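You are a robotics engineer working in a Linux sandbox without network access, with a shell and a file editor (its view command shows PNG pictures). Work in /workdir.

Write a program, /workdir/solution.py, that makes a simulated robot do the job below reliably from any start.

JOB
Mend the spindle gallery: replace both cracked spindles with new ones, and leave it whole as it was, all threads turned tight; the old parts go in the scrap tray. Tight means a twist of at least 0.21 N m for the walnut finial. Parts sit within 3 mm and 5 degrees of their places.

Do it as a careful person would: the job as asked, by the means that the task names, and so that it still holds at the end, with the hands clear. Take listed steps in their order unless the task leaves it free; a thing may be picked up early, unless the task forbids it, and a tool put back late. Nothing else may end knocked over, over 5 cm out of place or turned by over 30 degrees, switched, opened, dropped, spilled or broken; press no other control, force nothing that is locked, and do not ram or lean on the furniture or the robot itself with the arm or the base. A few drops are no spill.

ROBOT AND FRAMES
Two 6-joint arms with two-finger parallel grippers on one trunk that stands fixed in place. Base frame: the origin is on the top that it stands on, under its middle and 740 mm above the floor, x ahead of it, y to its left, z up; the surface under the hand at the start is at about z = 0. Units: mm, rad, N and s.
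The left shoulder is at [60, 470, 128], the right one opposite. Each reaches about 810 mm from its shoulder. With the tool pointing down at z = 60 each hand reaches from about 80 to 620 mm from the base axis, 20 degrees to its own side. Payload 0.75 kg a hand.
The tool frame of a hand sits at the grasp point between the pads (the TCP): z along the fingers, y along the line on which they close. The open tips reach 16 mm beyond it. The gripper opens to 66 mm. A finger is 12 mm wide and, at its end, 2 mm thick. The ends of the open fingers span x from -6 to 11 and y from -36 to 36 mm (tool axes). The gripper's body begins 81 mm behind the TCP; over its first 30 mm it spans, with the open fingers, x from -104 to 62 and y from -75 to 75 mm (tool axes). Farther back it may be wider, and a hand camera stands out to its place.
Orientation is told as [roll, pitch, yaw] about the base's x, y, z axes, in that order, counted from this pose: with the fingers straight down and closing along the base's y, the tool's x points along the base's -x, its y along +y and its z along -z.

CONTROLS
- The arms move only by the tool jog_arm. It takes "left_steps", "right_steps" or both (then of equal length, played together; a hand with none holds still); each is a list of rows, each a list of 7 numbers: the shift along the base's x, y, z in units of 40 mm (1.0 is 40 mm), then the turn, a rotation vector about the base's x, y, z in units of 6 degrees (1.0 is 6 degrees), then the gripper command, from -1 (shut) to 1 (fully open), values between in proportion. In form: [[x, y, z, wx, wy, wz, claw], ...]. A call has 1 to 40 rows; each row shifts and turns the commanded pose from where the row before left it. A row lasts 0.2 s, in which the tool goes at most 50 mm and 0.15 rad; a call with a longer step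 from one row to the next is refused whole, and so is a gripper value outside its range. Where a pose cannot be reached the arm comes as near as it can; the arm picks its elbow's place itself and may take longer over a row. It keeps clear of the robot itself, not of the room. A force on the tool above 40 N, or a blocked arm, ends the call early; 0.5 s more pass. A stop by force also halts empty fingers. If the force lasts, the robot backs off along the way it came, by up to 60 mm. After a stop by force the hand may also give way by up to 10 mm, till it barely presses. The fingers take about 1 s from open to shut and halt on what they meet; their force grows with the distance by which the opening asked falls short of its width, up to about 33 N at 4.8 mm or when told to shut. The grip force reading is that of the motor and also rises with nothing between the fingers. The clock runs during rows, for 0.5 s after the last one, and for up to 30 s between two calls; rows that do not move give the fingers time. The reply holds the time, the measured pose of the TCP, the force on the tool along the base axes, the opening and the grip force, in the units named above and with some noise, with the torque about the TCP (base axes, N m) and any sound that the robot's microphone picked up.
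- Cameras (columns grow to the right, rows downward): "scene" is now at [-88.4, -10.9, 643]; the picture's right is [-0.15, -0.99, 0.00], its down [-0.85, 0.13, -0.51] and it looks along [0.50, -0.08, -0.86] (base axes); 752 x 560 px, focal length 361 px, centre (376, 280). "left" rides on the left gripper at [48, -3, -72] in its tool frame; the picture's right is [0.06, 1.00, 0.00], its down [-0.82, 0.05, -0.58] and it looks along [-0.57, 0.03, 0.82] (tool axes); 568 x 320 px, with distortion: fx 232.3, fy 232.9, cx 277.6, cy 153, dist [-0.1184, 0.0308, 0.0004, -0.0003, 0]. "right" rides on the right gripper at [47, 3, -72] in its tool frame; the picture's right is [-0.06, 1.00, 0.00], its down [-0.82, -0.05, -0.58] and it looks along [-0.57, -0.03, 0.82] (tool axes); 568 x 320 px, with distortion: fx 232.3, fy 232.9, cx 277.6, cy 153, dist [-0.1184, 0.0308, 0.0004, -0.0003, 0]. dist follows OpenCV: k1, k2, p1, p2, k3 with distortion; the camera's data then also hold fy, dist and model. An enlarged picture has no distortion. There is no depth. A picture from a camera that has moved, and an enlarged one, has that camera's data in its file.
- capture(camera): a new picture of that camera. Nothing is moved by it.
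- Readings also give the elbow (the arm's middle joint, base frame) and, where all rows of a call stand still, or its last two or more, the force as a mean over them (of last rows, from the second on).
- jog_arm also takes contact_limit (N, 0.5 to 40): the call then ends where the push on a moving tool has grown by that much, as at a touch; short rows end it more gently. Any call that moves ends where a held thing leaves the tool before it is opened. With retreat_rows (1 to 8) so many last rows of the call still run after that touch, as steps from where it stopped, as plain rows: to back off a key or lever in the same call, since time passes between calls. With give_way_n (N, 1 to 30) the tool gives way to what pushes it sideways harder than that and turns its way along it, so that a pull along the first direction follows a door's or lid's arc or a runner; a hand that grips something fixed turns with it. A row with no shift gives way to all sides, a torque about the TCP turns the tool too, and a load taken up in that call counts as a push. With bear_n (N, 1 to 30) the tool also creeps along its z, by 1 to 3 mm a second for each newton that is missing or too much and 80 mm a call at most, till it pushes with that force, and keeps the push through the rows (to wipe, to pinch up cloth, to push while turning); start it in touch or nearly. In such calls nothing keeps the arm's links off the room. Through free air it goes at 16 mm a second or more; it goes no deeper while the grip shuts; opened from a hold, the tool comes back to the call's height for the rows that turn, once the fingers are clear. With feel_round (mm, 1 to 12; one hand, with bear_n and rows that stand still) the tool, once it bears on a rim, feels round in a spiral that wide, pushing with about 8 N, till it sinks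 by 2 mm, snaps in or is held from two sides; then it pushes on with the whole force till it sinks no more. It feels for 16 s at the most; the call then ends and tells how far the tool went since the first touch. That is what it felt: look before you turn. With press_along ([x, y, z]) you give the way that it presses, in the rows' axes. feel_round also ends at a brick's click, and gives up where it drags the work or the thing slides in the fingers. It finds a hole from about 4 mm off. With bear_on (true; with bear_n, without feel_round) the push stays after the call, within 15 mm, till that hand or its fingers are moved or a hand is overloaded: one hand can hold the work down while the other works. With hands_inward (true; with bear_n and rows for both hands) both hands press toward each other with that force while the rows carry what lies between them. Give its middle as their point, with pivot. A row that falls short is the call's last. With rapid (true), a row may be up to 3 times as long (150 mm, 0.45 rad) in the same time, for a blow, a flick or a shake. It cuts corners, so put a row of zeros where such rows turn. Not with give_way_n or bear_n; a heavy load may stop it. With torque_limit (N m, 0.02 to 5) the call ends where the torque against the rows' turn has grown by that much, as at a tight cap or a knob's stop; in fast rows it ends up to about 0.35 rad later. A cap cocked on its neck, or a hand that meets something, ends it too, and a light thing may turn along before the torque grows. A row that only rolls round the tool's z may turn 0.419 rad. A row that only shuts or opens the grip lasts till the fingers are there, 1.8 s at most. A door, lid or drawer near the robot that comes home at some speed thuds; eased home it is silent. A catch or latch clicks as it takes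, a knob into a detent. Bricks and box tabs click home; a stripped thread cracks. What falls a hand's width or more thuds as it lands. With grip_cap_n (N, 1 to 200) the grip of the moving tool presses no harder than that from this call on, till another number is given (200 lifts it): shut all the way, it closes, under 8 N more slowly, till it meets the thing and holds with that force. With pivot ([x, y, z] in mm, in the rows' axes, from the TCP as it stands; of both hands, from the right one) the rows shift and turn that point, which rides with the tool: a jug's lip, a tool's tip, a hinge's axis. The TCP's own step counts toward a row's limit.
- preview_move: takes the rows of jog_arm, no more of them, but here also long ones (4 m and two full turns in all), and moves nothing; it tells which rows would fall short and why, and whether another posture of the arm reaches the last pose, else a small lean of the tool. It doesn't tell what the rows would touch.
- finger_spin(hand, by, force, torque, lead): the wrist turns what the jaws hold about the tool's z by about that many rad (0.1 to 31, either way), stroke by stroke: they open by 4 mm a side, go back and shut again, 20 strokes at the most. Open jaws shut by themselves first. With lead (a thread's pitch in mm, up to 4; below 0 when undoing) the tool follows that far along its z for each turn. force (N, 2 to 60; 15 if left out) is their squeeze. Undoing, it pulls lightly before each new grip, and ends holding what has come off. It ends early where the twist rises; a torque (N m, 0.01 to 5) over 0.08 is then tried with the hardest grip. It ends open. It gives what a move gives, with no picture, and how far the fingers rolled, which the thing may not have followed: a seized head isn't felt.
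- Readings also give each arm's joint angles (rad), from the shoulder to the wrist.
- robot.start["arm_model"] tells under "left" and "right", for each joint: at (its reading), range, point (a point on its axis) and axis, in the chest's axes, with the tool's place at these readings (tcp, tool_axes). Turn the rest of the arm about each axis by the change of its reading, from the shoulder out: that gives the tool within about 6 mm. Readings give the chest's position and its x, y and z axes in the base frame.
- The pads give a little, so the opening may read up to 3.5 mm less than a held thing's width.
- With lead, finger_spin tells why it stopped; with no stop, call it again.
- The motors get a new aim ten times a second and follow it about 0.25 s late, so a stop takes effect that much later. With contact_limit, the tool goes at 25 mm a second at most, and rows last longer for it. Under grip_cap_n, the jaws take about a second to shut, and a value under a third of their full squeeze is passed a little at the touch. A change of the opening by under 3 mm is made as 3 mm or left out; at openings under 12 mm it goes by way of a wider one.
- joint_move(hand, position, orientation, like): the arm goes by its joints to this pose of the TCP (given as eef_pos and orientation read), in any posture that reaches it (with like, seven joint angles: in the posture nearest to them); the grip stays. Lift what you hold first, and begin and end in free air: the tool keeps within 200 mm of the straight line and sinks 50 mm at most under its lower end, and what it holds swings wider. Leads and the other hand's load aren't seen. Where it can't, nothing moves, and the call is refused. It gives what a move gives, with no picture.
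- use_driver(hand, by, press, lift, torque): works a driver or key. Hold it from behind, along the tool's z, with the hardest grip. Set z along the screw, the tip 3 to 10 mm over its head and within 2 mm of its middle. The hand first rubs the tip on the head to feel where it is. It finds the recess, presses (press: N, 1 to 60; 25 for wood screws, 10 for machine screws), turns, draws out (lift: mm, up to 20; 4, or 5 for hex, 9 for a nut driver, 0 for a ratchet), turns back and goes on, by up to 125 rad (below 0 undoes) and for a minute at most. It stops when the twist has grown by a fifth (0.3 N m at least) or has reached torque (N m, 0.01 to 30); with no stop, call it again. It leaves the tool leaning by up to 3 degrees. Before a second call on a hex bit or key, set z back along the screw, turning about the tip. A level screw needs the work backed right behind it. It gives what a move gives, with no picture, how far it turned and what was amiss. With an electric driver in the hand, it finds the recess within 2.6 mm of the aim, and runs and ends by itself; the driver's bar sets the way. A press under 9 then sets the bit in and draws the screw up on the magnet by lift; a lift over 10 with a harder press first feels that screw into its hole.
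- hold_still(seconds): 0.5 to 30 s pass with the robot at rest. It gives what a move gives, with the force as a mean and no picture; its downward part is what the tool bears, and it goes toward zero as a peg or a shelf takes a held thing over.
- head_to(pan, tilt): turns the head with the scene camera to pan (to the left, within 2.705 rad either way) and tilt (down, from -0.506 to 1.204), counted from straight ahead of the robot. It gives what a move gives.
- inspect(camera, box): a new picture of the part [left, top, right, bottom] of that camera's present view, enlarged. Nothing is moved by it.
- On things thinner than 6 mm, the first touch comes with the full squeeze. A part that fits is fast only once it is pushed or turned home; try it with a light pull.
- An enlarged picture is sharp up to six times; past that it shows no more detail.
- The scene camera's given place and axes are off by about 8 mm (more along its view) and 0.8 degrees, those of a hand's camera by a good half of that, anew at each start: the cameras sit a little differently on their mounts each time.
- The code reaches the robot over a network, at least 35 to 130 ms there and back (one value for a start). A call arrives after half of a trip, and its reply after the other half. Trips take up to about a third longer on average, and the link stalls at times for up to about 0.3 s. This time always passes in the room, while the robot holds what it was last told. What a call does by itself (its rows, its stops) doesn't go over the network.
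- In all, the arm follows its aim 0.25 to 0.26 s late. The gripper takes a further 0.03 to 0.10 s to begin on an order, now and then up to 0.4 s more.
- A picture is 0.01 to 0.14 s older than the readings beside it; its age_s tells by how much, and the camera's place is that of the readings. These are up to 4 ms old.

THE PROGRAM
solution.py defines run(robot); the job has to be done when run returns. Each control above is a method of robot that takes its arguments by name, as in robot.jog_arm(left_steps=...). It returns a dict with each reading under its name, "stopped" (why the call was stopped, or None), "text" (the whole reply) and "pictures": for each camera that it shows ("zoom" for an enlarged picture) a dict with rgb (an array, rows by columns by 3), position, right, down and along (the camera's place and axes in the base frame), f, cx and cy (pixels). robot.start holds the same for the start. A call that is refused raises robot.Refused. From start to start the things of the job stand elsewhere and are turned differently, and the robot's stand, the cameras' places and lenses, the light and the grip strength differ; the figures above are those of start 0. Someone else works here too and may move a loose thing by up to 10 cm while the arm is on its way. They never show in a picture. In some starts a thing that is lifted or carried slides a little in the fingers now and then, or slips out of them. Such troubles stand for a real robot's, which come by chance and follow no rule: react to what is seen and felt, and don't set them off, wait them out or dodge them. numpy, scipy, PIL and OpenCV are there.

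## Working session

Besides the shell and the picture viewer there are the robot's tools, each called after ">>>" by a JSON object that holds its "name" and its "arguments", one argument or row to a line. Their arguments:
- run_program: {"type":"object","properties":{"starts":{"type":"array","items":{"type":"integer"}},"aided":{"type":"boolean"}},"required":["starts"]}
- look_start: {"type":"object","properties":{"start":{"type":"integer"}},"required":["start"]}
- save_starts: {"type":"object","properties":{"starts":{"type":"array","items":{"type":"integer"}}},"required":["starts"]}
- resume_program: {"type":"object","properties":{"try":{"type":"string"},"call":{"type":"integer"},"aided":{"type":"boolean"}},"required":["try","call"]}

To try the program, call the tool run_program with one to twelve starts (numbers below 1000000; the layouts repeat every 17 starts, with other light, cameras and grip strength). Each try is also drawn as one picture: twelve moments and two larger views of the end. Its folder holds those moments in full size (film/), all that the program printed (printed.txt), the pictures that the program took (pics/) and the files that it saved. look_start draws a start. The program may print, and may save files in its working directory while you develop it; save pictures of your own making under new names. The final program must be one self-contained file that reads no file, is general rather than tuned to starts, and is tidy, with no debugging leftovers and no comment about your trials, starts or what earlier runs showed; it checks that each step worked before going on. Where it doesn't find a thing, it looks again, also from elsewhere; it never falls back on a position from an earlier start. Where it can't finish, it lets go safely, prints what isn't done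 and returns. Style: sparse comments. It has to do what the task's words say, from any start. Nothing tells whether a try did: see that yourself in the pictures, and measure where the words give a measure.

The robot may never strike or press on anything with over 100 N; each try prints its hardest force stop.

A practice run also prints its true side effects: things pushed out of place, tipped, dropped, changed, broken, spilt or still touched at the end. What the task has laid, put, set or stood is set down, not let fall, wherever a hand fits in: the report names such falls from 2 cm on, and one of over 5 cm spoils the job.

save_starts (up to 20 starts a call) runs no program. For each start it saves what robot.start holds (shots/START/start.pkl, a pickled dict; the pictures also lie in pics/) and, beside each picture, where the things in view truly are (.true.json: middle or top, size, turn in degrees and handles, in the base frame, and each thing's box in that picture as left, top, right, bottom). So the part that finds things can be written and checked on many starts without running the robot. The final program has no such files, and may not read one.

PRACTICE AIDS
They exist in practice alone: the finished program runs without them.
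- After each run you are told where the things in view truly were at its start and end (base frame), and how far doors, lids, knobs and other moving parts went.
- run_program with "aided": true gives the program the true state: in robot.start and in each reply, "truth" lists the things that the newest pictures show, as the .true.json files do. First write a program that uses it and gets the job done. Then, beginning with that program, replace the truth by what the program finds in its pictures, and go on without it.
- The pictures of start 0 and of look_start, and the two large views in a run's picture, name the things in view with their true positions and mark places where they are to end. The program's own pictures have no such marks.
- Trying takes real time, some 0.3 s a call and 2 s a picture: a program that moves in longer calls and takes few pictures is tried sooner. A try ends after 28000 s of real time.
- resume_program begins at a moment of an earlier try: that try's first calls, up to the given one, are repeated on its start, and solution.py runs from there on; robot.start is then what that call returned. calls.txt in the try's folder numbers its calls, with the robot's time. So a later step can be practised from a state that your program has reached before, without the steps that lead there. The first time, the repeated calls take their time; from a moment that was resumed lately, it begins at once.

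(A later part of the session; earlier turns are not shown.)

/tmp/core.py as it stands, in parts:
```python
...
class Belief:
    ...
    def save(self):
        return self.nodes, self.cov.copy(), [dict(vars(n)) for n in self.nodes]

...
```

>>> {"name": "run_program", "arguments": {
  "starts": [6010,6011,6012,6013,6014,6015,6016,6017]
}}

```text
start 6010: the program ran to its end; ended at 1218 s after 666 calls; force stops 0; side effects: none; picture: runs/074_start6010/film.png
truly, at the start (base frame, mm): oak rail base middle [322.0, -38.0, 77.0], turned -50.0 degrees; oak spindle middle [241.0, 59.0, 78.0], turned -50.0 degrees; oak spindle middle [242.0, 259.0, 70.0], turned -107.0 degrees; oak spindle middle [295.0, -5.0, 78.0], turned -50.0 degrees; oak spindle middle [227.0, 212.0, 70.0], turned -107.0 degrees; oak spindle middle [376.0, -102.0, 78.0], turned -50.0 degrees; oak spindle middle [402.0, -135.0, 78.0], turned -50.0 degrees; oak handrail middle [322.0, -38.0, 135.0], turned -50.0 degrees; walnut finial middle [322.0, -38.0, 161.0], turned -50.0 degrees; cracked spindle middle [268.0, 27.0, 78.0], turned -50.0 degrees; cracked spindle middle [349.0, -70.0, 78.0], turned -50.0 degrees; scrap tray top [218.0, -316.0, 4.0], turned -123.0 degrees; spindle holder middle [300.0, 215.0, 11.0], turned -107.0 degrees; scrap tray middle [218.0, -316.0, 15.0], turned -123.0 degrees; leaflet middle [612.0, -28.0, 133.0], turned -95.0 degrees
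truly, at the end (base frame, mm): oak rail base middle [310.0, -52.0, 77.0], turned -52.0 degrees; oak spindle middle [232.0, 47.0, 78.0], turned -52.0 degrees; oak spindle middle [336.0, -84.0, 78.0], turned -71.0 degrees; oak spindle middle [284.0, -18.0, 78.0], turned -52.0 degrees; oak spindle middle [258.0, 14.0, 78.0], turned -112.0 degrees; oak spindle middle [362.0, -117.0, 78.0], turned -52.0 degrees; oak spindle middle [388.0, -150.0, 78.0], turned -52.0 degrees; oak handrail middle [310.0, -51.0, 135.0], turned -52.0 degrees; walnut finial middle [310.0, -52.0, 161.0], turned 101.0 degrees; cracked spindle middle [225.0, -305.0, 13.0], turned -122.0 degrees; cracked spindle middle [206.0, -333.0, 13.0], turned -123.0 degrees; scrap tray top [218.0, -316.0, 4.0], turned -123.0 degrees; walnut brace middle [333.0, 475.0, 18.0], turned -90.0 degrees; walnut brace middle [295.0, 475.0, 18.0], turned -90.0 degrees; walnut brace middle [371.0, 475.0, 18.0], turned -90.0 degrees; walnut brace middle [257.0, 475.0, 18.0], turned -90.0 degrees

start 6011: the program ran to its end; ended at 1055 s after 504 calls; force stops 0; side effects: none; picture: runs/074_start6011/film.png
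truly, at the start (base frame, mm): oak rail base middle [278.0, -22.0, 77.0], turned -111.0 degrees; oak spindle middle [322.0, 96.0, 78.0], turned -111.0 degrees; oak spindle middle [130.0, 240.0, 70.0], turned -76.0 degrees; oak spindle middle [293.0, 18.0, 78.0], turned -111.0 degrees; oak spindle middle [142.0, 191.0, 70.0], turned -76.0 degrees; oak spindle middle [249.0, -100.0, 78.0], turned -111.0 degrees; oak spindle middle [234.0, -140.0, 78.0], turned -111.0 degrees; oak handrail middle [278.0, -22.0, 135.0], turned -111.0 degrees; walnut finial middle [278.0, -22.0, 161.0], turned -111.0 degrees; cracked spindle middle [308.0, 57.0, 78.0], turned -111.0 degrees; cracked spindle middle [264.0, -61.0, 78.0], turned -111.0 degrees; scrap tray top [194.0, -283.0, 4.0], turned -106.0 degrees; leaflet middle [502.0, 106.0, 133.0], turned -93.0 degrees; scrap tray middle [194.0, -283.0, 15.0], turned -106.0 degrees; spindle holder middle [203.0, 233.0, 11.0], turned -76.0 degrees
truly, at the end (base frame, mm): oak rail base middle [231.0, -30.0, 77.0], turned -89.0 degrees; oak spindle middle [228.0, 96.0, 78.0], turned -89.0 degrees; oak spindle middle [229.0, 54.0, 78.0], turned -52.0 degrees; oak spindle middle [230.0, 12.0, 78.0], turned -89.0 degrees; oak spindle middle [231.0, -72.0, 78.0], turned -72.0 degrees; oak spindle middle [232.0, -114.0, 78.0], turned -88.0 degrees; oak spindle middle [233.0, -156.0, 78.0], turned -89.0 degrees; oak handrail middle [230.0, -30.0, 135.0], turned -89.0 degrees; walnut finial middle [231.0, -30.0, 161.0], turned -177.0 degrees; cracked spindle middle [197.0, -272.0, 13.0], turned 74.0 degrees; cracked spindle middle [189.0, -300.0, 13.0], turned -106.0 degrees; scrap tray top [194.0, -283.0, 4.0], turned -106.0 degrees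; walnut brace middle [295.0, 575.0, 18.0], turned -90.0 degrees; walnut brace middle [333.0, 575.0, 18.0], turned -90.0 degrees; walnut brace middle [257.0, 575.0, 18.0], turned -90.0 degrees; walnut brace middle [371.0, 575.0, 18.0], turned -90.0 degrees
Trouble: the finial is not where it was

start 6012: the program ran to its end; ended at 1058 s after 508 calls; force stops 0; side effects: none; picture: runs/074_start6012/film.png
truly, at the start (base frame, mm): oak rail base middle [193.0, -35.0, 77.0], turned -110.0 degrees; oak spindle middle [237.0, 83.0, 78.0], turned -110.0 degrees; oak spindle middle [215.0, 290.0, 70.0], turned -54.0 degrees; oak spindle middle [208.0, 4.0, 78.0], turned -110.0 degrees; oak spindle middle [244.0, 249.0, 70.0], turned -54.0 degrees; oak spindle middle [164.0, -114.0, 78.0], turned -110.0 degrees; oak spindle middle [149.0, -153.0, 78.0], turned -110.0 degrees; oak handrail middle [193.0, -35.0, 135.0], turned -110.0 degrees; walnut finial middle [193.0, -35.0, 161.0], turned -110.0 degrees; cracked spindle middle [222.0, 44.0, 78.0], turned -110.0 degrees; cracked spindle middle [178.0, -74.0, 78.0], turned -110.0 degrees; scrap tray top [283.0, -315.0, 4.0], turned -57.0 degrees; leaflet middle [550.0, 91.0, 133.0], turned -99.0 degrees; spindle holder middle [285.0, 310.0, 11.0], turned -54.0 degrees; scrap tray middle [283.0, -315.0, 15.0], turned -57.0 degrees
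truly, at the end (base frame, mm): oak rail base middle [186.0, -47.0, 77.0], turned -119.0 degrees; oak spindle middle [248.0, 63.0, 78.0], turned -119.0 degrees; oak spindle middle [166.0, -84.0, 78.0], turned -129.0 degrees; oak spindle middle [207.0, -10.0, 78.0], turned -119.0 degrees; oak spindle middle [227.0, 27.0, 78.0], turned -84.0 degrees; oak spindle middle [146.0, -120.0, 78.0], turned -119.0 degrees; oak spindle middle [125.0, -157.0, 78.0], turned -119.0 degrees; oak handrail middle [186.0, -47.0, 135.0], turned -119.0 degrees; walnut finial middle [186.0, -47.0, 161.0], turned -58.0 degrees; cracked spindle middle [301.0, -343.0, 13.0], turned 123.0 degrees; cracked spindle middle [276.0, -300.0, 13.0], turned 123.0 degrees; scrap tray top [283.0, -315.0, 4.0], turned -57.0 degrees; scrap tray middle [283.0, -315.0, 15.0], turned -57.0 degrees; walnut brace middle [321.0, 575.0, 18.0], turned -90.0 degrees; spindle holder middle [285.0, 310.0, 11.0], turned -54.0 degrees; walnut brace middle [283.0, 575.0, 18.0], turned -90.0 degrees
Trouble: the finial is not where it was

start 6013: the program ran to its end; ended at 998 s after 478 calls; force stops 0; side effects: none; picture: runs/074_start6013/film.png
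truly, at the start (base frame, mm): oak rail base middle [352.0, 71.0, 77.0], turned -135.0 degrees; oak spindle middle [441.0, 160.0, 78.0], turned -135.0 degrees; oak spindle middle [186.0, 379.0, 70.0], turned -123.0 degrees; oak spindle middle [381.0, 101.0, 78.0], turned -135.0 degrees; oak spindle middle [159.0, 337.0, 70.0], turned -123.0 degrees; oak spindle middle [292.0, 12.0, 78.0], turned -135.0 degrees; oak spindle middle [263.0, -18.0, 78.0], turned -135.0 degrees; oak handrail middle [352.0, 71.0, 135.0], turned -135.0 degrees; walnut finial middle [352.0, 71.0, 161.0], turned -135.0 degrees; cracked spindle middle [411.0, 130.0, 78.0], turned -135.0 degrees; cracked spindle middle [322.0, 41.0, 78.0], turned -135.0 degrees; scrap tray top [155.0, -196.0, 4.0], turned -59.0 degrees; spindle holder middle [230.0, 320.0, 11.0], turned -123.0 degrees; leaflet middle [623.0, 116.0, 133.0], turned -90.0 degrees; scrap tray middle [155.0, -196.0, 15.0], turned -59.0 degrees
truly, at the end (base frame, mm): oak rail base middle [342.0, 80.0, 77.0], turned -138.0 degrees; oak spindle middle [436.0, 164.0, 78.0], turned -139.0 degrees; oak spindle middle [311.0, 52.0, 78.0], turned -138.0 degrees; oak spindle middle [373.0, 108.0, 78.0], turned -138.0 degrees; oak spindle middle [405.0, 136.0, 78.0], turned -73.0 degrees; oak spindle middle [279.0, 25.0, 78.0], turned -138.0 degrees; oak spindle middle [248.0, -3.0, 78.0], turned -138.0 degrees; oak handrail middle [342.0, 80.0, 135.0], turned -138.0 degrees; walnut finial middle [342.0, 80.0, 161.0], turned -173.0 degrees; cracked spindle middle [162.0, -208.0, 13.0], turned 121.0 degrees; cracked spindle middle [174.0, -231.0, 13.0], turned -58.0 degrees; scrap tray top [155.0, -196.0, 4.0], turned -59.0 degrees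; walnut brace middle [333.0, 575.0, 18.0], turned -90.0 degrees; walnut brace middle [295.0, 575.0, 18.0], turned -90.0 degrees; walnut brace middle [371.0, 575.0, 18.0], turned -90.0 degrees; walnut brace middle [257.0, 575.0, 18.0], turned -90.0 degrees

start 6014: the program ran to its end; ended at 872 s after 426 calls; force stops 0; side effects: none; picture: runs/074_start6014/film.png
truly, at the start (base frame, mm): oak rail base middle [236.0, 65.0, 77.0], turned -162.0 degrees; oak spindle middle [356.0, 103.0, 78.0], turned -162.0 degrees; oak spindle middle [319.0, 358.0, 70.0], turned -107.0 degrees; oak spindle middle [276.0, 77.0, 78.0], turned -162.0 degrees; oak spindle middle [305.0, 310.0, 70.0], turned -107.0 degrees; oak spindle middle [116.0, 26.0, 78.0], turned -162.0 degrees; oak handrail middle [236.0, 65.0, 135.0], turned -162.0 degrees; walnut finial middle [236.0, 65.0, 161.0], turned -162.0 degrees; cracked spindle middle [316.0, 90.0, 78.0], turned -162.0 degrees; scrap tray top [268.0, -332.0, 4.0], turned -72.0 degrees; spindle holder middle [378.0, 314.0, 11.0], turned -107.0 degrees; scrap tray middle [268.0, -332.0, 15.0], turned -72.0 degrees; leaflet middle [536.0, 1.0, 133.0], turned -98.0 degrees
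truly, at the end (base frame, mm): oak rail base middle [248.0, 66.0, 77.0], turned -162.0 degrees; oak spindle middle [368.0, 105.0, 78.0], turned -162.0 degrees; oak spindle middle [328.0, 92.0, 78.0], turned -110.0 degrees; oak spindle middle [288.0, 79.0, 78.0], turned -162.0 degrees; oak spindle middle [208.0, 54.0, 78.0], turned 155.0 degrees; oak spindle middle [168.0, 41.0, 78.0], turned -162.0 degrees; oak spindle middle [128.0, 28.0, 78.0], turned -162.0 degrees; oak handrail middle [248.0, 67.0, 135.0], turned -162.0 degrees; walnut finial middle [248.0, 66.0, 161.0], turned 15.0 degrees; cracked spindle middle [263.0, -321.0, 13.0], turned 108.0 degrees; cracked spindle middle [276.0, -358.0, 13.0], turned 108.0 degrees; scrap tray top [268.0, -332.0, 4.0], turned -72.0 degrees; walnut brace middle [333.0, 575.0, 18.0], turned -90.0 degrees; scrap tray middle [268.0, -332.0, 15.0], turned -72.0 degrees; walnut brace middle [295.0, 575.0, 18.0], turned -90.0 degrees; walnut brace middle [371.0, 575.0, 18.0], turned -90.0 degrees

start 6015: the program ran to its end; ended at 2313 s after 844 calls; force stops 2, the hardest at 60 N; side effects: none; picture: runs/074_start6015/film.png
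truly, at the start (base frame, mm): oak rail base middle [185.0, 26.0, 77.0], turned -61.0 degrees; oak spindle middle [124.0, 136.0, 78.0], turned -61.0 degrees; oak spindle middle [229.0, 367.0, 70.0], turned -119.0 degrees; oak spindle middle [165.0, 63.0, 78.0], turned -61.0 degrees; oak spindle middle [205.0, 324.0, 70.0], turned -119.0 degrees; oak spindle middle [226.0, -47.0, 78.0], turned -61.0 degrees; oak spindle middle [247.0, -84.0, 78.0], turned -61.0 degrees; oak handrail middle [185.0, 26.0, 135.0], turned -61.0 degrees; walnut finial middle [185.0, 26.0, 161.0], turned -61.0 degrees; cracked spindle middle [144.0, 100.0, 78.0], turned -61.0 degrees; cracked spindle middle [206.0, -10.0, 78.0], turned -61.0 degrees; scrap tray top [303.0, -334.0, 4.0], turned -98.0 degrees; spindle holder middle [277.0, 312.0, 11.0], turned -119.0 degrees; leaflet middle [560.0, -12.0, 133.0], turned -79.0 degrees; scrap tray middle [303.0, -334.0, 15.0], turned -98.0 degrees
truly, at the end (base frame, mm): oak rail base middle [268.0, 182.0, 89.0], turned 79.0 degrees; oak spindle middle [244.0, 58.0, 77.0], turned 79.0 degrees; oak spindle middle [252.0, 100.0, 82.0], turned -143.0 degrees; oak spindle middle [260.0, 141.0, 86.0], turned 80.0 degrees; oak spindle middle [276.0, 223.0, 94.0], turned 6.0 degrees; oak spindle middle [283.0, 264.0, 98.0], turned 80.0 degrees; oak spindle middle [291.0, 305.0, 102.0], turned 79.0 degrees; oak handrail middle [267.0, 176.0, 147.0], turned 79.0 degrees; walnut finial middle [266.0, 173.0, 178.0], turned -166.0 degrees; cracked spindle middle [304.0, -315.0, 13.0], turned -98.0 degrees; cracked spindle middle [300.0, -351.0, 13.0], turned -98.0 degrees; scrap tray top [303.0, -334.0, 4.0], turned -98.0 degrees; scrap tray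 middle [303.0, -334.0, 15.0], turned -98.0 degrees; spindle holder middle [279.0, 309.0, 11.0], turned -119.0 degrees; walnut brace middle [295.0, 575.0, 18.0], turned -90.0 degrees; walnut brace middle [333.0, 575.0, 18.0], turned -90.0 degrees
Trouble: the left hand was stopped: out of reach
Trouble: the gallery is nowhere to be seen
Trouble: the gallery is nowhere to be seen
Trouble: the gallery is nowhere to be seen
Trouble: the gallery is nowhere to be seen
Trouble: the left arm was stopped on its way: stopped in row 18 (left hand): the force on the tool passed its limit at 60 N (the readings are from after the stop); the commanded pose is now the measured one
Trouble: the gallery is nowhere to be seen
Trouble: the gallery is nowhere to be seen
Trouble: the gallery is nowhere to be seen
Not done: finial not screwed tight; gallery not seen whole and in its place

start 6016: the program ran to its end; ended at 1117 s after 537 calls; force stops 0; side effects: none; picture: runs/074_start6016/film.png
truly, at the start (base frame, mm): oak rail base middle [418.0, 9.0, 77.0], turned -71.0 degrees; oak spindle middle [377.0, 128.0, 78.0], turned -71.0 degrees; oak spindle middle [186.0, 267.0, 70.0], turned -62.0 degrees; oak spindle middle [404.0, 49.0, 78.0], turned -71.0 degrees; oak spindle middle [209.0, 222.0, 70.0], turned -62.0 degrees; oak spindle middle [445.0, -70.0, 78.0], turned -71.0 degrees; oak spindle middle [459.0, -110.0, 78.0], turned -71.0 degrees; oak handrail middle [418.0, 9.0, 135.0], turned -71.0 degrees; walnut finial middle [418.0, 9.0, 161.0], turned -71.0 degrees; cracked spindle middle [391.0, 89.0, 78.0], turned -71.0 degrees; cracked spindle middle [431.0, -30.0, 78.0], turned -71.0 degrees; scrap tray top [348.0, -312.0, 4.0],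 turned -76.0 degrees; spindle holder middle [259.0, 276.0, 11.0], turned -62.0 degrees; scrap tray middle [348.0, -312.0, 15.0], turned -76.0 degrees; leaflet middle [632.0, 58.0, 133.0], turned -89.0 degrees
truly, at the end (base frame, mm): oak rail base middle [443.0, 66.0, 77.0], turned -61.0 degrees; oak spindle middle [381.0, 176.0, 78.0], turned -60.0 degrees; oak spindle middle [402.0, 139.0, 78.0], turned -58.0 degrees; oak spindle middle [422.0, 102.0, 78.0], turned -61.0 degrees; oak spindle middle [464.0, 29.0, 78.0], turned 64.0 degrees; oak spindle middle [484.0, -7.0, 78.0], turned -60.0 degrees; oak spindle middle [505.0, -44.0, 78.0], turned -60.0 degrees; oak handrail middle [443.0, 66.0, 135.0], turned -61.0 degrees; walnut finial middle [443.0, 66.0, 161.0], turned 27.0 degrees; cracked spindle middle [353.0, -328.0, 13.0], turned 104.0 degrees; cracked spindle middle [344.0, -296.0, 13.0], turned 104.0 degrees; scrap tray top [348.0, -312.0, 4.0], turned -76.0 degrees; walnut brace middle [333.0, 575.0, 18.0], turned -90.0 degrees; walnut brace middle [295.0, 575.0, 18.0], turned -90.0 degrees; scrap tray middle [348.0, -312.0, 15.0], turned -76.0 degrees; walnut brace middle [371.0, 575.0, 18.0], turned -90.0 degrees
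Trouble: the finial is not where it was

start 6017: the program ran to its end; ended at 1022 s after 501 calls; force stops 0; side effects: none; picture: runs/074_start6017/film.png
truly, at the start (base frame, mm): oak rail base middle [198.0, 6.0, 77.0], turned -62.0 degrees; oak spindle middle [138.0, 117.0, 78.0], turned -62.0 degrees; oak spindle middle [248.0, 274.0, 70.0], turned -98.0 degrees; oak spindle middle [178.0, 43.0, 78.0], turned -62.0 degrees; oak spindle middle [241.0, 225.0, 70.0], turned -98.0 degrees; oak spindle middle [237.0, -68.0, 78.0], turned -62.0 degrees; oak spindle middle [257.0, -105.0, 78.0], turned -62.0 degrees; oak handrail middle [198.0, 6.0, 135.0], turned -62.0 degrees; walnut finial middle [198.0, 6.0, 161.0], turned -62.0 degrees; cracked spindle middle [158.0, 80.0, 78.0], turned -62.0 degrees; cracked spindle middle [218.0, -31.0, 78.0], turned -62.0 degrees; scrap tray top [222.0, -311.0, 4.0], turned -113.0 degrees; spindle holder middle [313.0, 240.0, 11.0], turned -98.0 degrees; scrap tray middle [222.0, -311.0, 15.0], turned -113.0 degrees; leaflet middle [579.0, -7.0, 133.0], turned -88.0 degrees
truly, at the end (base frame, mm): oak rail base middle [202.0, 24.0, 77.0], turned -60.0 degrees; oak spindle middle [140.0, 134.0, 78.0], turned -60.0 degrees; oak spindle middle [223.0, -12.0, 78.0], turned -167.0 degrees; oak spindle middle [181.0, 61.0, 78.0], turned -60.0 degrees; oak spindle middle [160.0, 97.0, 78.0], turned 89.0 degrees; oak spindle middle [243.0, -49.0, 78.0], turned -61.0 degrees; oak spindle middle [264.0, -85.0, 78.0], turned -60.0 degrees; oak handrail middle [202.0, 24.0, 135.0], turned -60.0 degrees; walnut finial middle [202.0, 24.0, 161.0], turned 32.0 degrees; cracked spindle middle [213.0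, -333.0, 13.0], turned -113.0 degrees; cracked spindle middle [229.0, -296.0, 13.0], turned -113.0 degrees; scrap tray top [222.0, -311.0, 4.0], turned -113.0 degrees; walnut brace middle [333.0, 575.0, 18.0], turned -90.0 degrees; walnut brace middle [295.0, 575.0, 18.0], turned -90.0 degrees; walnut brace middle [371.0, 575.0, 18.0], turned -90.0 degrees; walnut brace middle [257.0, 575.0, 18.0], turned -90.0 degrees
```

View /workdir/runs/074_start6015/film.png

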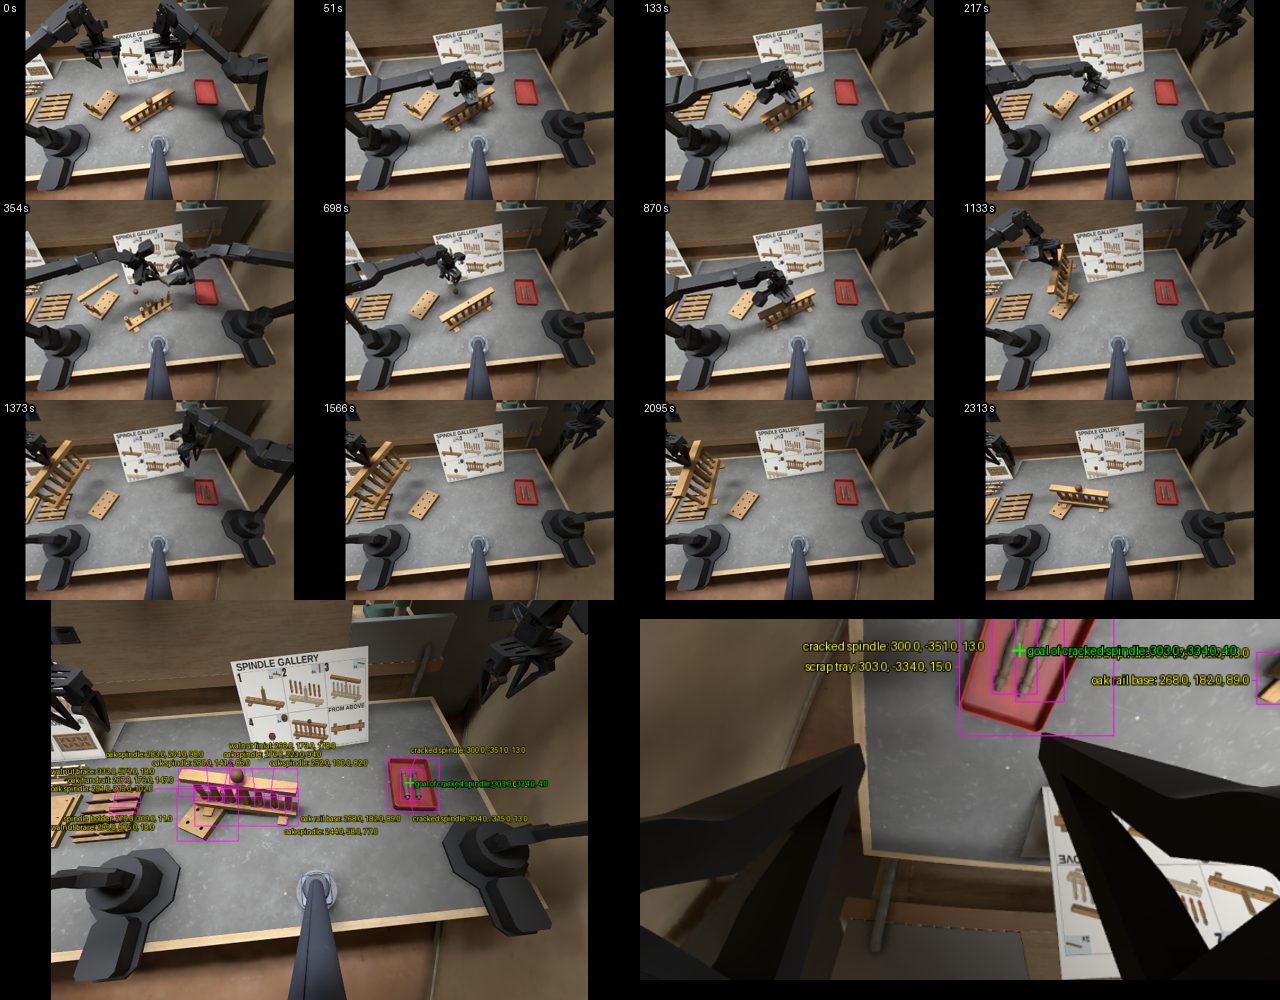

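```bash
cd /workdir/runs/074_start6015 && grep -v "jog_arm$\|capture$\|inspect$" calls.txt | head -60 | cut -c1-200; echo; awk '$1>300 && $1<520' calls.txt | tr '\n' ';' | sed 's/ s jog_arm/j/g; s/ s capture/C/g; s/ s inspect/I/g' | cut -c1-4000; echo; ls pics | grep png | sed 's/.png//' | tr '\n' ' ' | cut -c1-4500
```

```text
2 5.6 s joint_move
4 11.4 s joint_move
131 299.7 s joint_move
148 343.1 s joint_move
175 404.0 s joint_move
266 583.9 s joint_move
306 653.1 s joint_move
411 897.8 s joint_move
415 911.6 s joint_move
452 1038.0 s joint_move
482 1124.9 s joint_move
526 1262.8 s joint_move
532 1282.3 s joint_move
554 1351.1 s joint_move
593 1478.2 s joint_move
611 1533.6 s joint_move
655 1673.4 s joint_move
666 1704.3 s joint_move
673 1734.7 s joint_move
683 1766.2 s joint_move
688 1781.0 s joint_move
743 1971.0 s joint_move
756 2016.2 s joint_move
762 2036.0 s joint_move
765 2046.7 s joint_move
768 2053.2 s joint_move
790 2123.0 s joint_move
795 2141.5 s joint_move
801 2163.0 s joint_move
819 2225.9 s joint_move
844 2313.1 s joint_move

301 638.7j;302 638.8C;303 640.4j;304 645.0j;305 652.2j;306 653.1 s joint_move;307 653.2C;308 656.9j;309 658.9j;310 660.7j;311 662.5j;312 664.4j;313 664.5I;314 664.6C;315 668.1j;316 668.2I;317 668.4C;318 671.0j;319 672.9j;320 674.7j;321 674.8I;322 674.9C;323 678.6j;324 678.7I;325 678.8C;326 681.7j;327 683.5j;328 683.6I;329 683.7C;330 686.0j;331 688.3j;332 693.1j;333 694.1j;334 698.2j;335 698.4C;336 701.5j;337 701.6C;338 705.3j;339 705.4C;340 707.3j;341 708.8j;342 713.4j;343 721.0j;344 721.1C;345 724.4j;346 726.4j;347 728.2j;348 728.3C;349 731.1j;350 731.3C;351 733.3j;352 740.1j;353 740.2C;354 742.2j;355 750.8j;356 752.8j;357 754.8j;358 756.6j;359 758.5j;360 760.3j;361 760.4C;362 763.1j;363 764.9j;364 766.7j;365 766.8C;366 769.8j;367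 769.9C;368 771.9j;369 778.7j;370 778.8C;371 780.8j;372 789.5j;373 791.5j;374 793.5j;375 795.3j;376 797.1j;377 797.2C;378 800.5j;379 800.6C;380 802.6j;381 809.4j;382 809.5C;383 811.9j;384 823.3j;385 825.3j;386 827.5j;387 829.5j;388 831.5j;389 833.5j;390 835.6j;391 837.4j;392 837.5C;393 841.9j;394 843.7j;395 845.5j;396 845.6C;397 849.3j;398 851.1j;399 852.9j;400 853.0C;401 857.4j;402 857.5C;403 861.0j;404 869.9j;405 870.0C;406 874.8j;407 882.9j;408 884.0j;409 892.8j;410 897.0j;411 897.8 s joint_move;412 897.9C;413 901.3I;414 910.8j;415 911.6 s joint_move;416 913.0j;417 913.1C;418 919.1j;419 920.1j;420 920.2C;421 926.3j;422 927.3j;423 927.4C;424 936.2j;425 936.3I;426 946.0j;427 946.1C;428 957.4j;429 960.0j;430 960.1C;431 971.1j;432 974.0j;433 974.1C;434 982.6j;435 982.7I;436 992.7j;437 993.7j;438 993.8C;439 999.4j;440 1000.4j;441 1000.5C;442 1006.8j;443 1007.8j;444 1007.9C;445 1016.5j;446 1016.5I;447 1024.2j;448 1024.3C;449 1029.5j;450 1029.6C;451 1037.2j;452 1038.0 s joint_move;453 1038.1C;454 1044.5j;455 1044.6I;456 1053.0j;457 1054.0j;458 1054.1C;459 1058.7j;460 1059.7j;461 1059.8C;462 1065.8j;463 1066.8j;464 1066.9C;465 1073.5j;466 1073.6C;467 1076.9I;468 1085.3j;469 1086.3j;470 1086.4C;471 1092.2j;472 1093.2j;473 1093.3C;474 1099.2j;475 1100.2j;476 1100.3C;477 1107.7j;478 1107.8I;479 1118.3j;480 1118.4C;481 1124.1j;482 1124.9 s joint_move;483 1125.0C;484 1132.7j;485 1132.8C;486 1141.7j;487 1141.8I;488 1152.0j;489 1153.0j;490 1153.1C;491 1159.3j;492 1160.3j;493 1160.4C;494 1165.3j;495 1166.4j;496 1166.5C;497 1174.9j;498 1175.0I;499 1182.7j;500 1182.8C;501 1188.6j;502 1188.7C;503 1197.5j;504 1197.6C;505 1206.2j;506 1206.3I;507 1215.3j;508 1216.4j;509 1216.5C;510 1221.2j;511 1222.2j;512 1222.3C;513 1227.7j;514 1228.7j;515 1228.8C;516 1236.3j;517 1236.4C;518 1239.6I;519 1249.4j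;

000_left 000_right 000_scene 007_scene 008_zoom 009_zoom 013_right 019_left 023_left 025_left 028_left 029_left 038_left 043_left 055_left 065_left 075_left 078_left 087_left 097_left 106_left 112_left 114_left 119_left 132_left 135_left 137_left 140_left 145_left 161_left 164_zoom 169_left 171_left 173_left 183_zoom 184_left 187_right 190_right 192_right 199_right 202_right 207_right 213_left 217_left 219_left 224_zoom 225_left 228_right 230_right 232_right 239_right 241_right 247_right 251_left 253_left 255_left 262_zoom 263_left 265_zoom 266_left 267_zoom 271_zoom 272_left 273_zoom 274_zoom 275_left 276_zoom 283_zoom 284_left 285_zoom 287_zoom 288_left 289_zoom 292_zoom 293_left 294_zoom 301_left 303_left 305_left 310_zoom 311_left 313_zoom 314_left 315_zoom 320_zoom 321_left 322_zoom 324_zoom 325_left 326_zoom 329_zoom 330_left 331_zoom 337_left 341_left 343_left 347_left 352_left 359_zoom 360_left 362_zoom 363_left 367_zoom 368_left 370_zoom 371_left 374_zoom 375_left 382_left 384_left 386_left 391_left 395_left 397_left 401_left 409_left 413_left 415_left 418_left 426_left 428_left 431_left 442_left 446_left 450_left 452_left 456_left 463_scene 464_zoom 468_right 471_right 474_right 476_zoom 479_left 482_left 485_left 487_zoom 490_right 494_right 497_right 499_zoom 501_left 503_left 506_left 508_zoom 512_right 515_right 518_right 520_scene 521_zoom 524_right 527_right 530_right 532_zoom 534_left 537_left 540_left 542_zoom 545_right 548_right 551_right 553_zoom 555_left 557_left 560_left 562_zoom 565_right 568_right 571_right 573_scene 574_zoom 577_right 580_right 584_right 586_zoom 589_left 591_left 593_left 596_zoom 599_right 602_right 605_right 607_zoom 609_left 612_left 614_left 616_zoom 620_right 623_right 626_right 629_scene 630_zoom 633_right 636_right 639_right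 641_zoom 643_left 645_left 647_left 649_zoom 654_right 657_right 660_right 662_zoom 664_left 666_left 668_left 671_zoom 674_right 677_right 681_right 684_scene 685_zoom 688_right 691_right 694_right 696_zoom 698_left 701_left 704_left 706_zoom 710_right 713_right 718_right 720_zoom 722_left 723_zoom 724_left 729_right 735_scene 736_zoom 738_left 740_left 742_left 745_zoom 747_left 750_left 753_left 756_zoom 759_right 762_right 767_right 769_zoom 771_left 773_left 775_left 777_zoom 780_right 783_right 786_right 789_scene 790_zoom 792_left 794_left 796_left 798_zoom 800_left 802_left 806_left 808_zoom 812_right 815_right 821_right 823_zoom 826_left 829_left 832_left 834_zoom 837_right 840_right 843_right 846_scene 847_zoom 849_left 851_left 854_left 856_zoom 859_left 861_left 865_left 867_zoom 871_right 874_right 877_right 881_zoom 884_left 886_left 888_left 890_zoom 893_right 896_right 899_right 
```

```bash
cd /workdir/runs/074_start6015/pics && python3 - <<'EOF'
from PIL import Image, ImageDraw
names='382 384 386 391 395 397 401 409 413 415 418 426 428 431 442 446 450 452 456'.split()
W=Image.new('RGB',(4*480,5*270))
for i,n in enumerate(names):
    im=Image.open(n+'_left.png').convert('RGB'); im=im.resize((480,270))
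    ImageDraw.Draw(im).text((4,4),n,fill=(255,255,0))
    W.paste(im,((i%4)*480,(i//4)*270))
im=Image.open('463_scene.png').convert('RGB'); im.thumbnail((480,270)); W.paste(im,(3*480,4*270))
W.save('/tmp/a.png')
EOF
cat 391_left.json | head -c 1500
```

```text
{"position": [191.3, 19.7, 288.1], "right": [-0.9982, -0.0563, 0.0222], "down": [-0.0328, 0.8117, 0.583], "along": [-0.0508, 0.5812, -0.8121], "f": 232.3, "cx": 277.6, "cy": 153.0, "fy": 232.9, "dist": [-0.1184, 0.0308, 0.0004, -0.0003, 0], "model": "radial", "age_s": 0.034}
```

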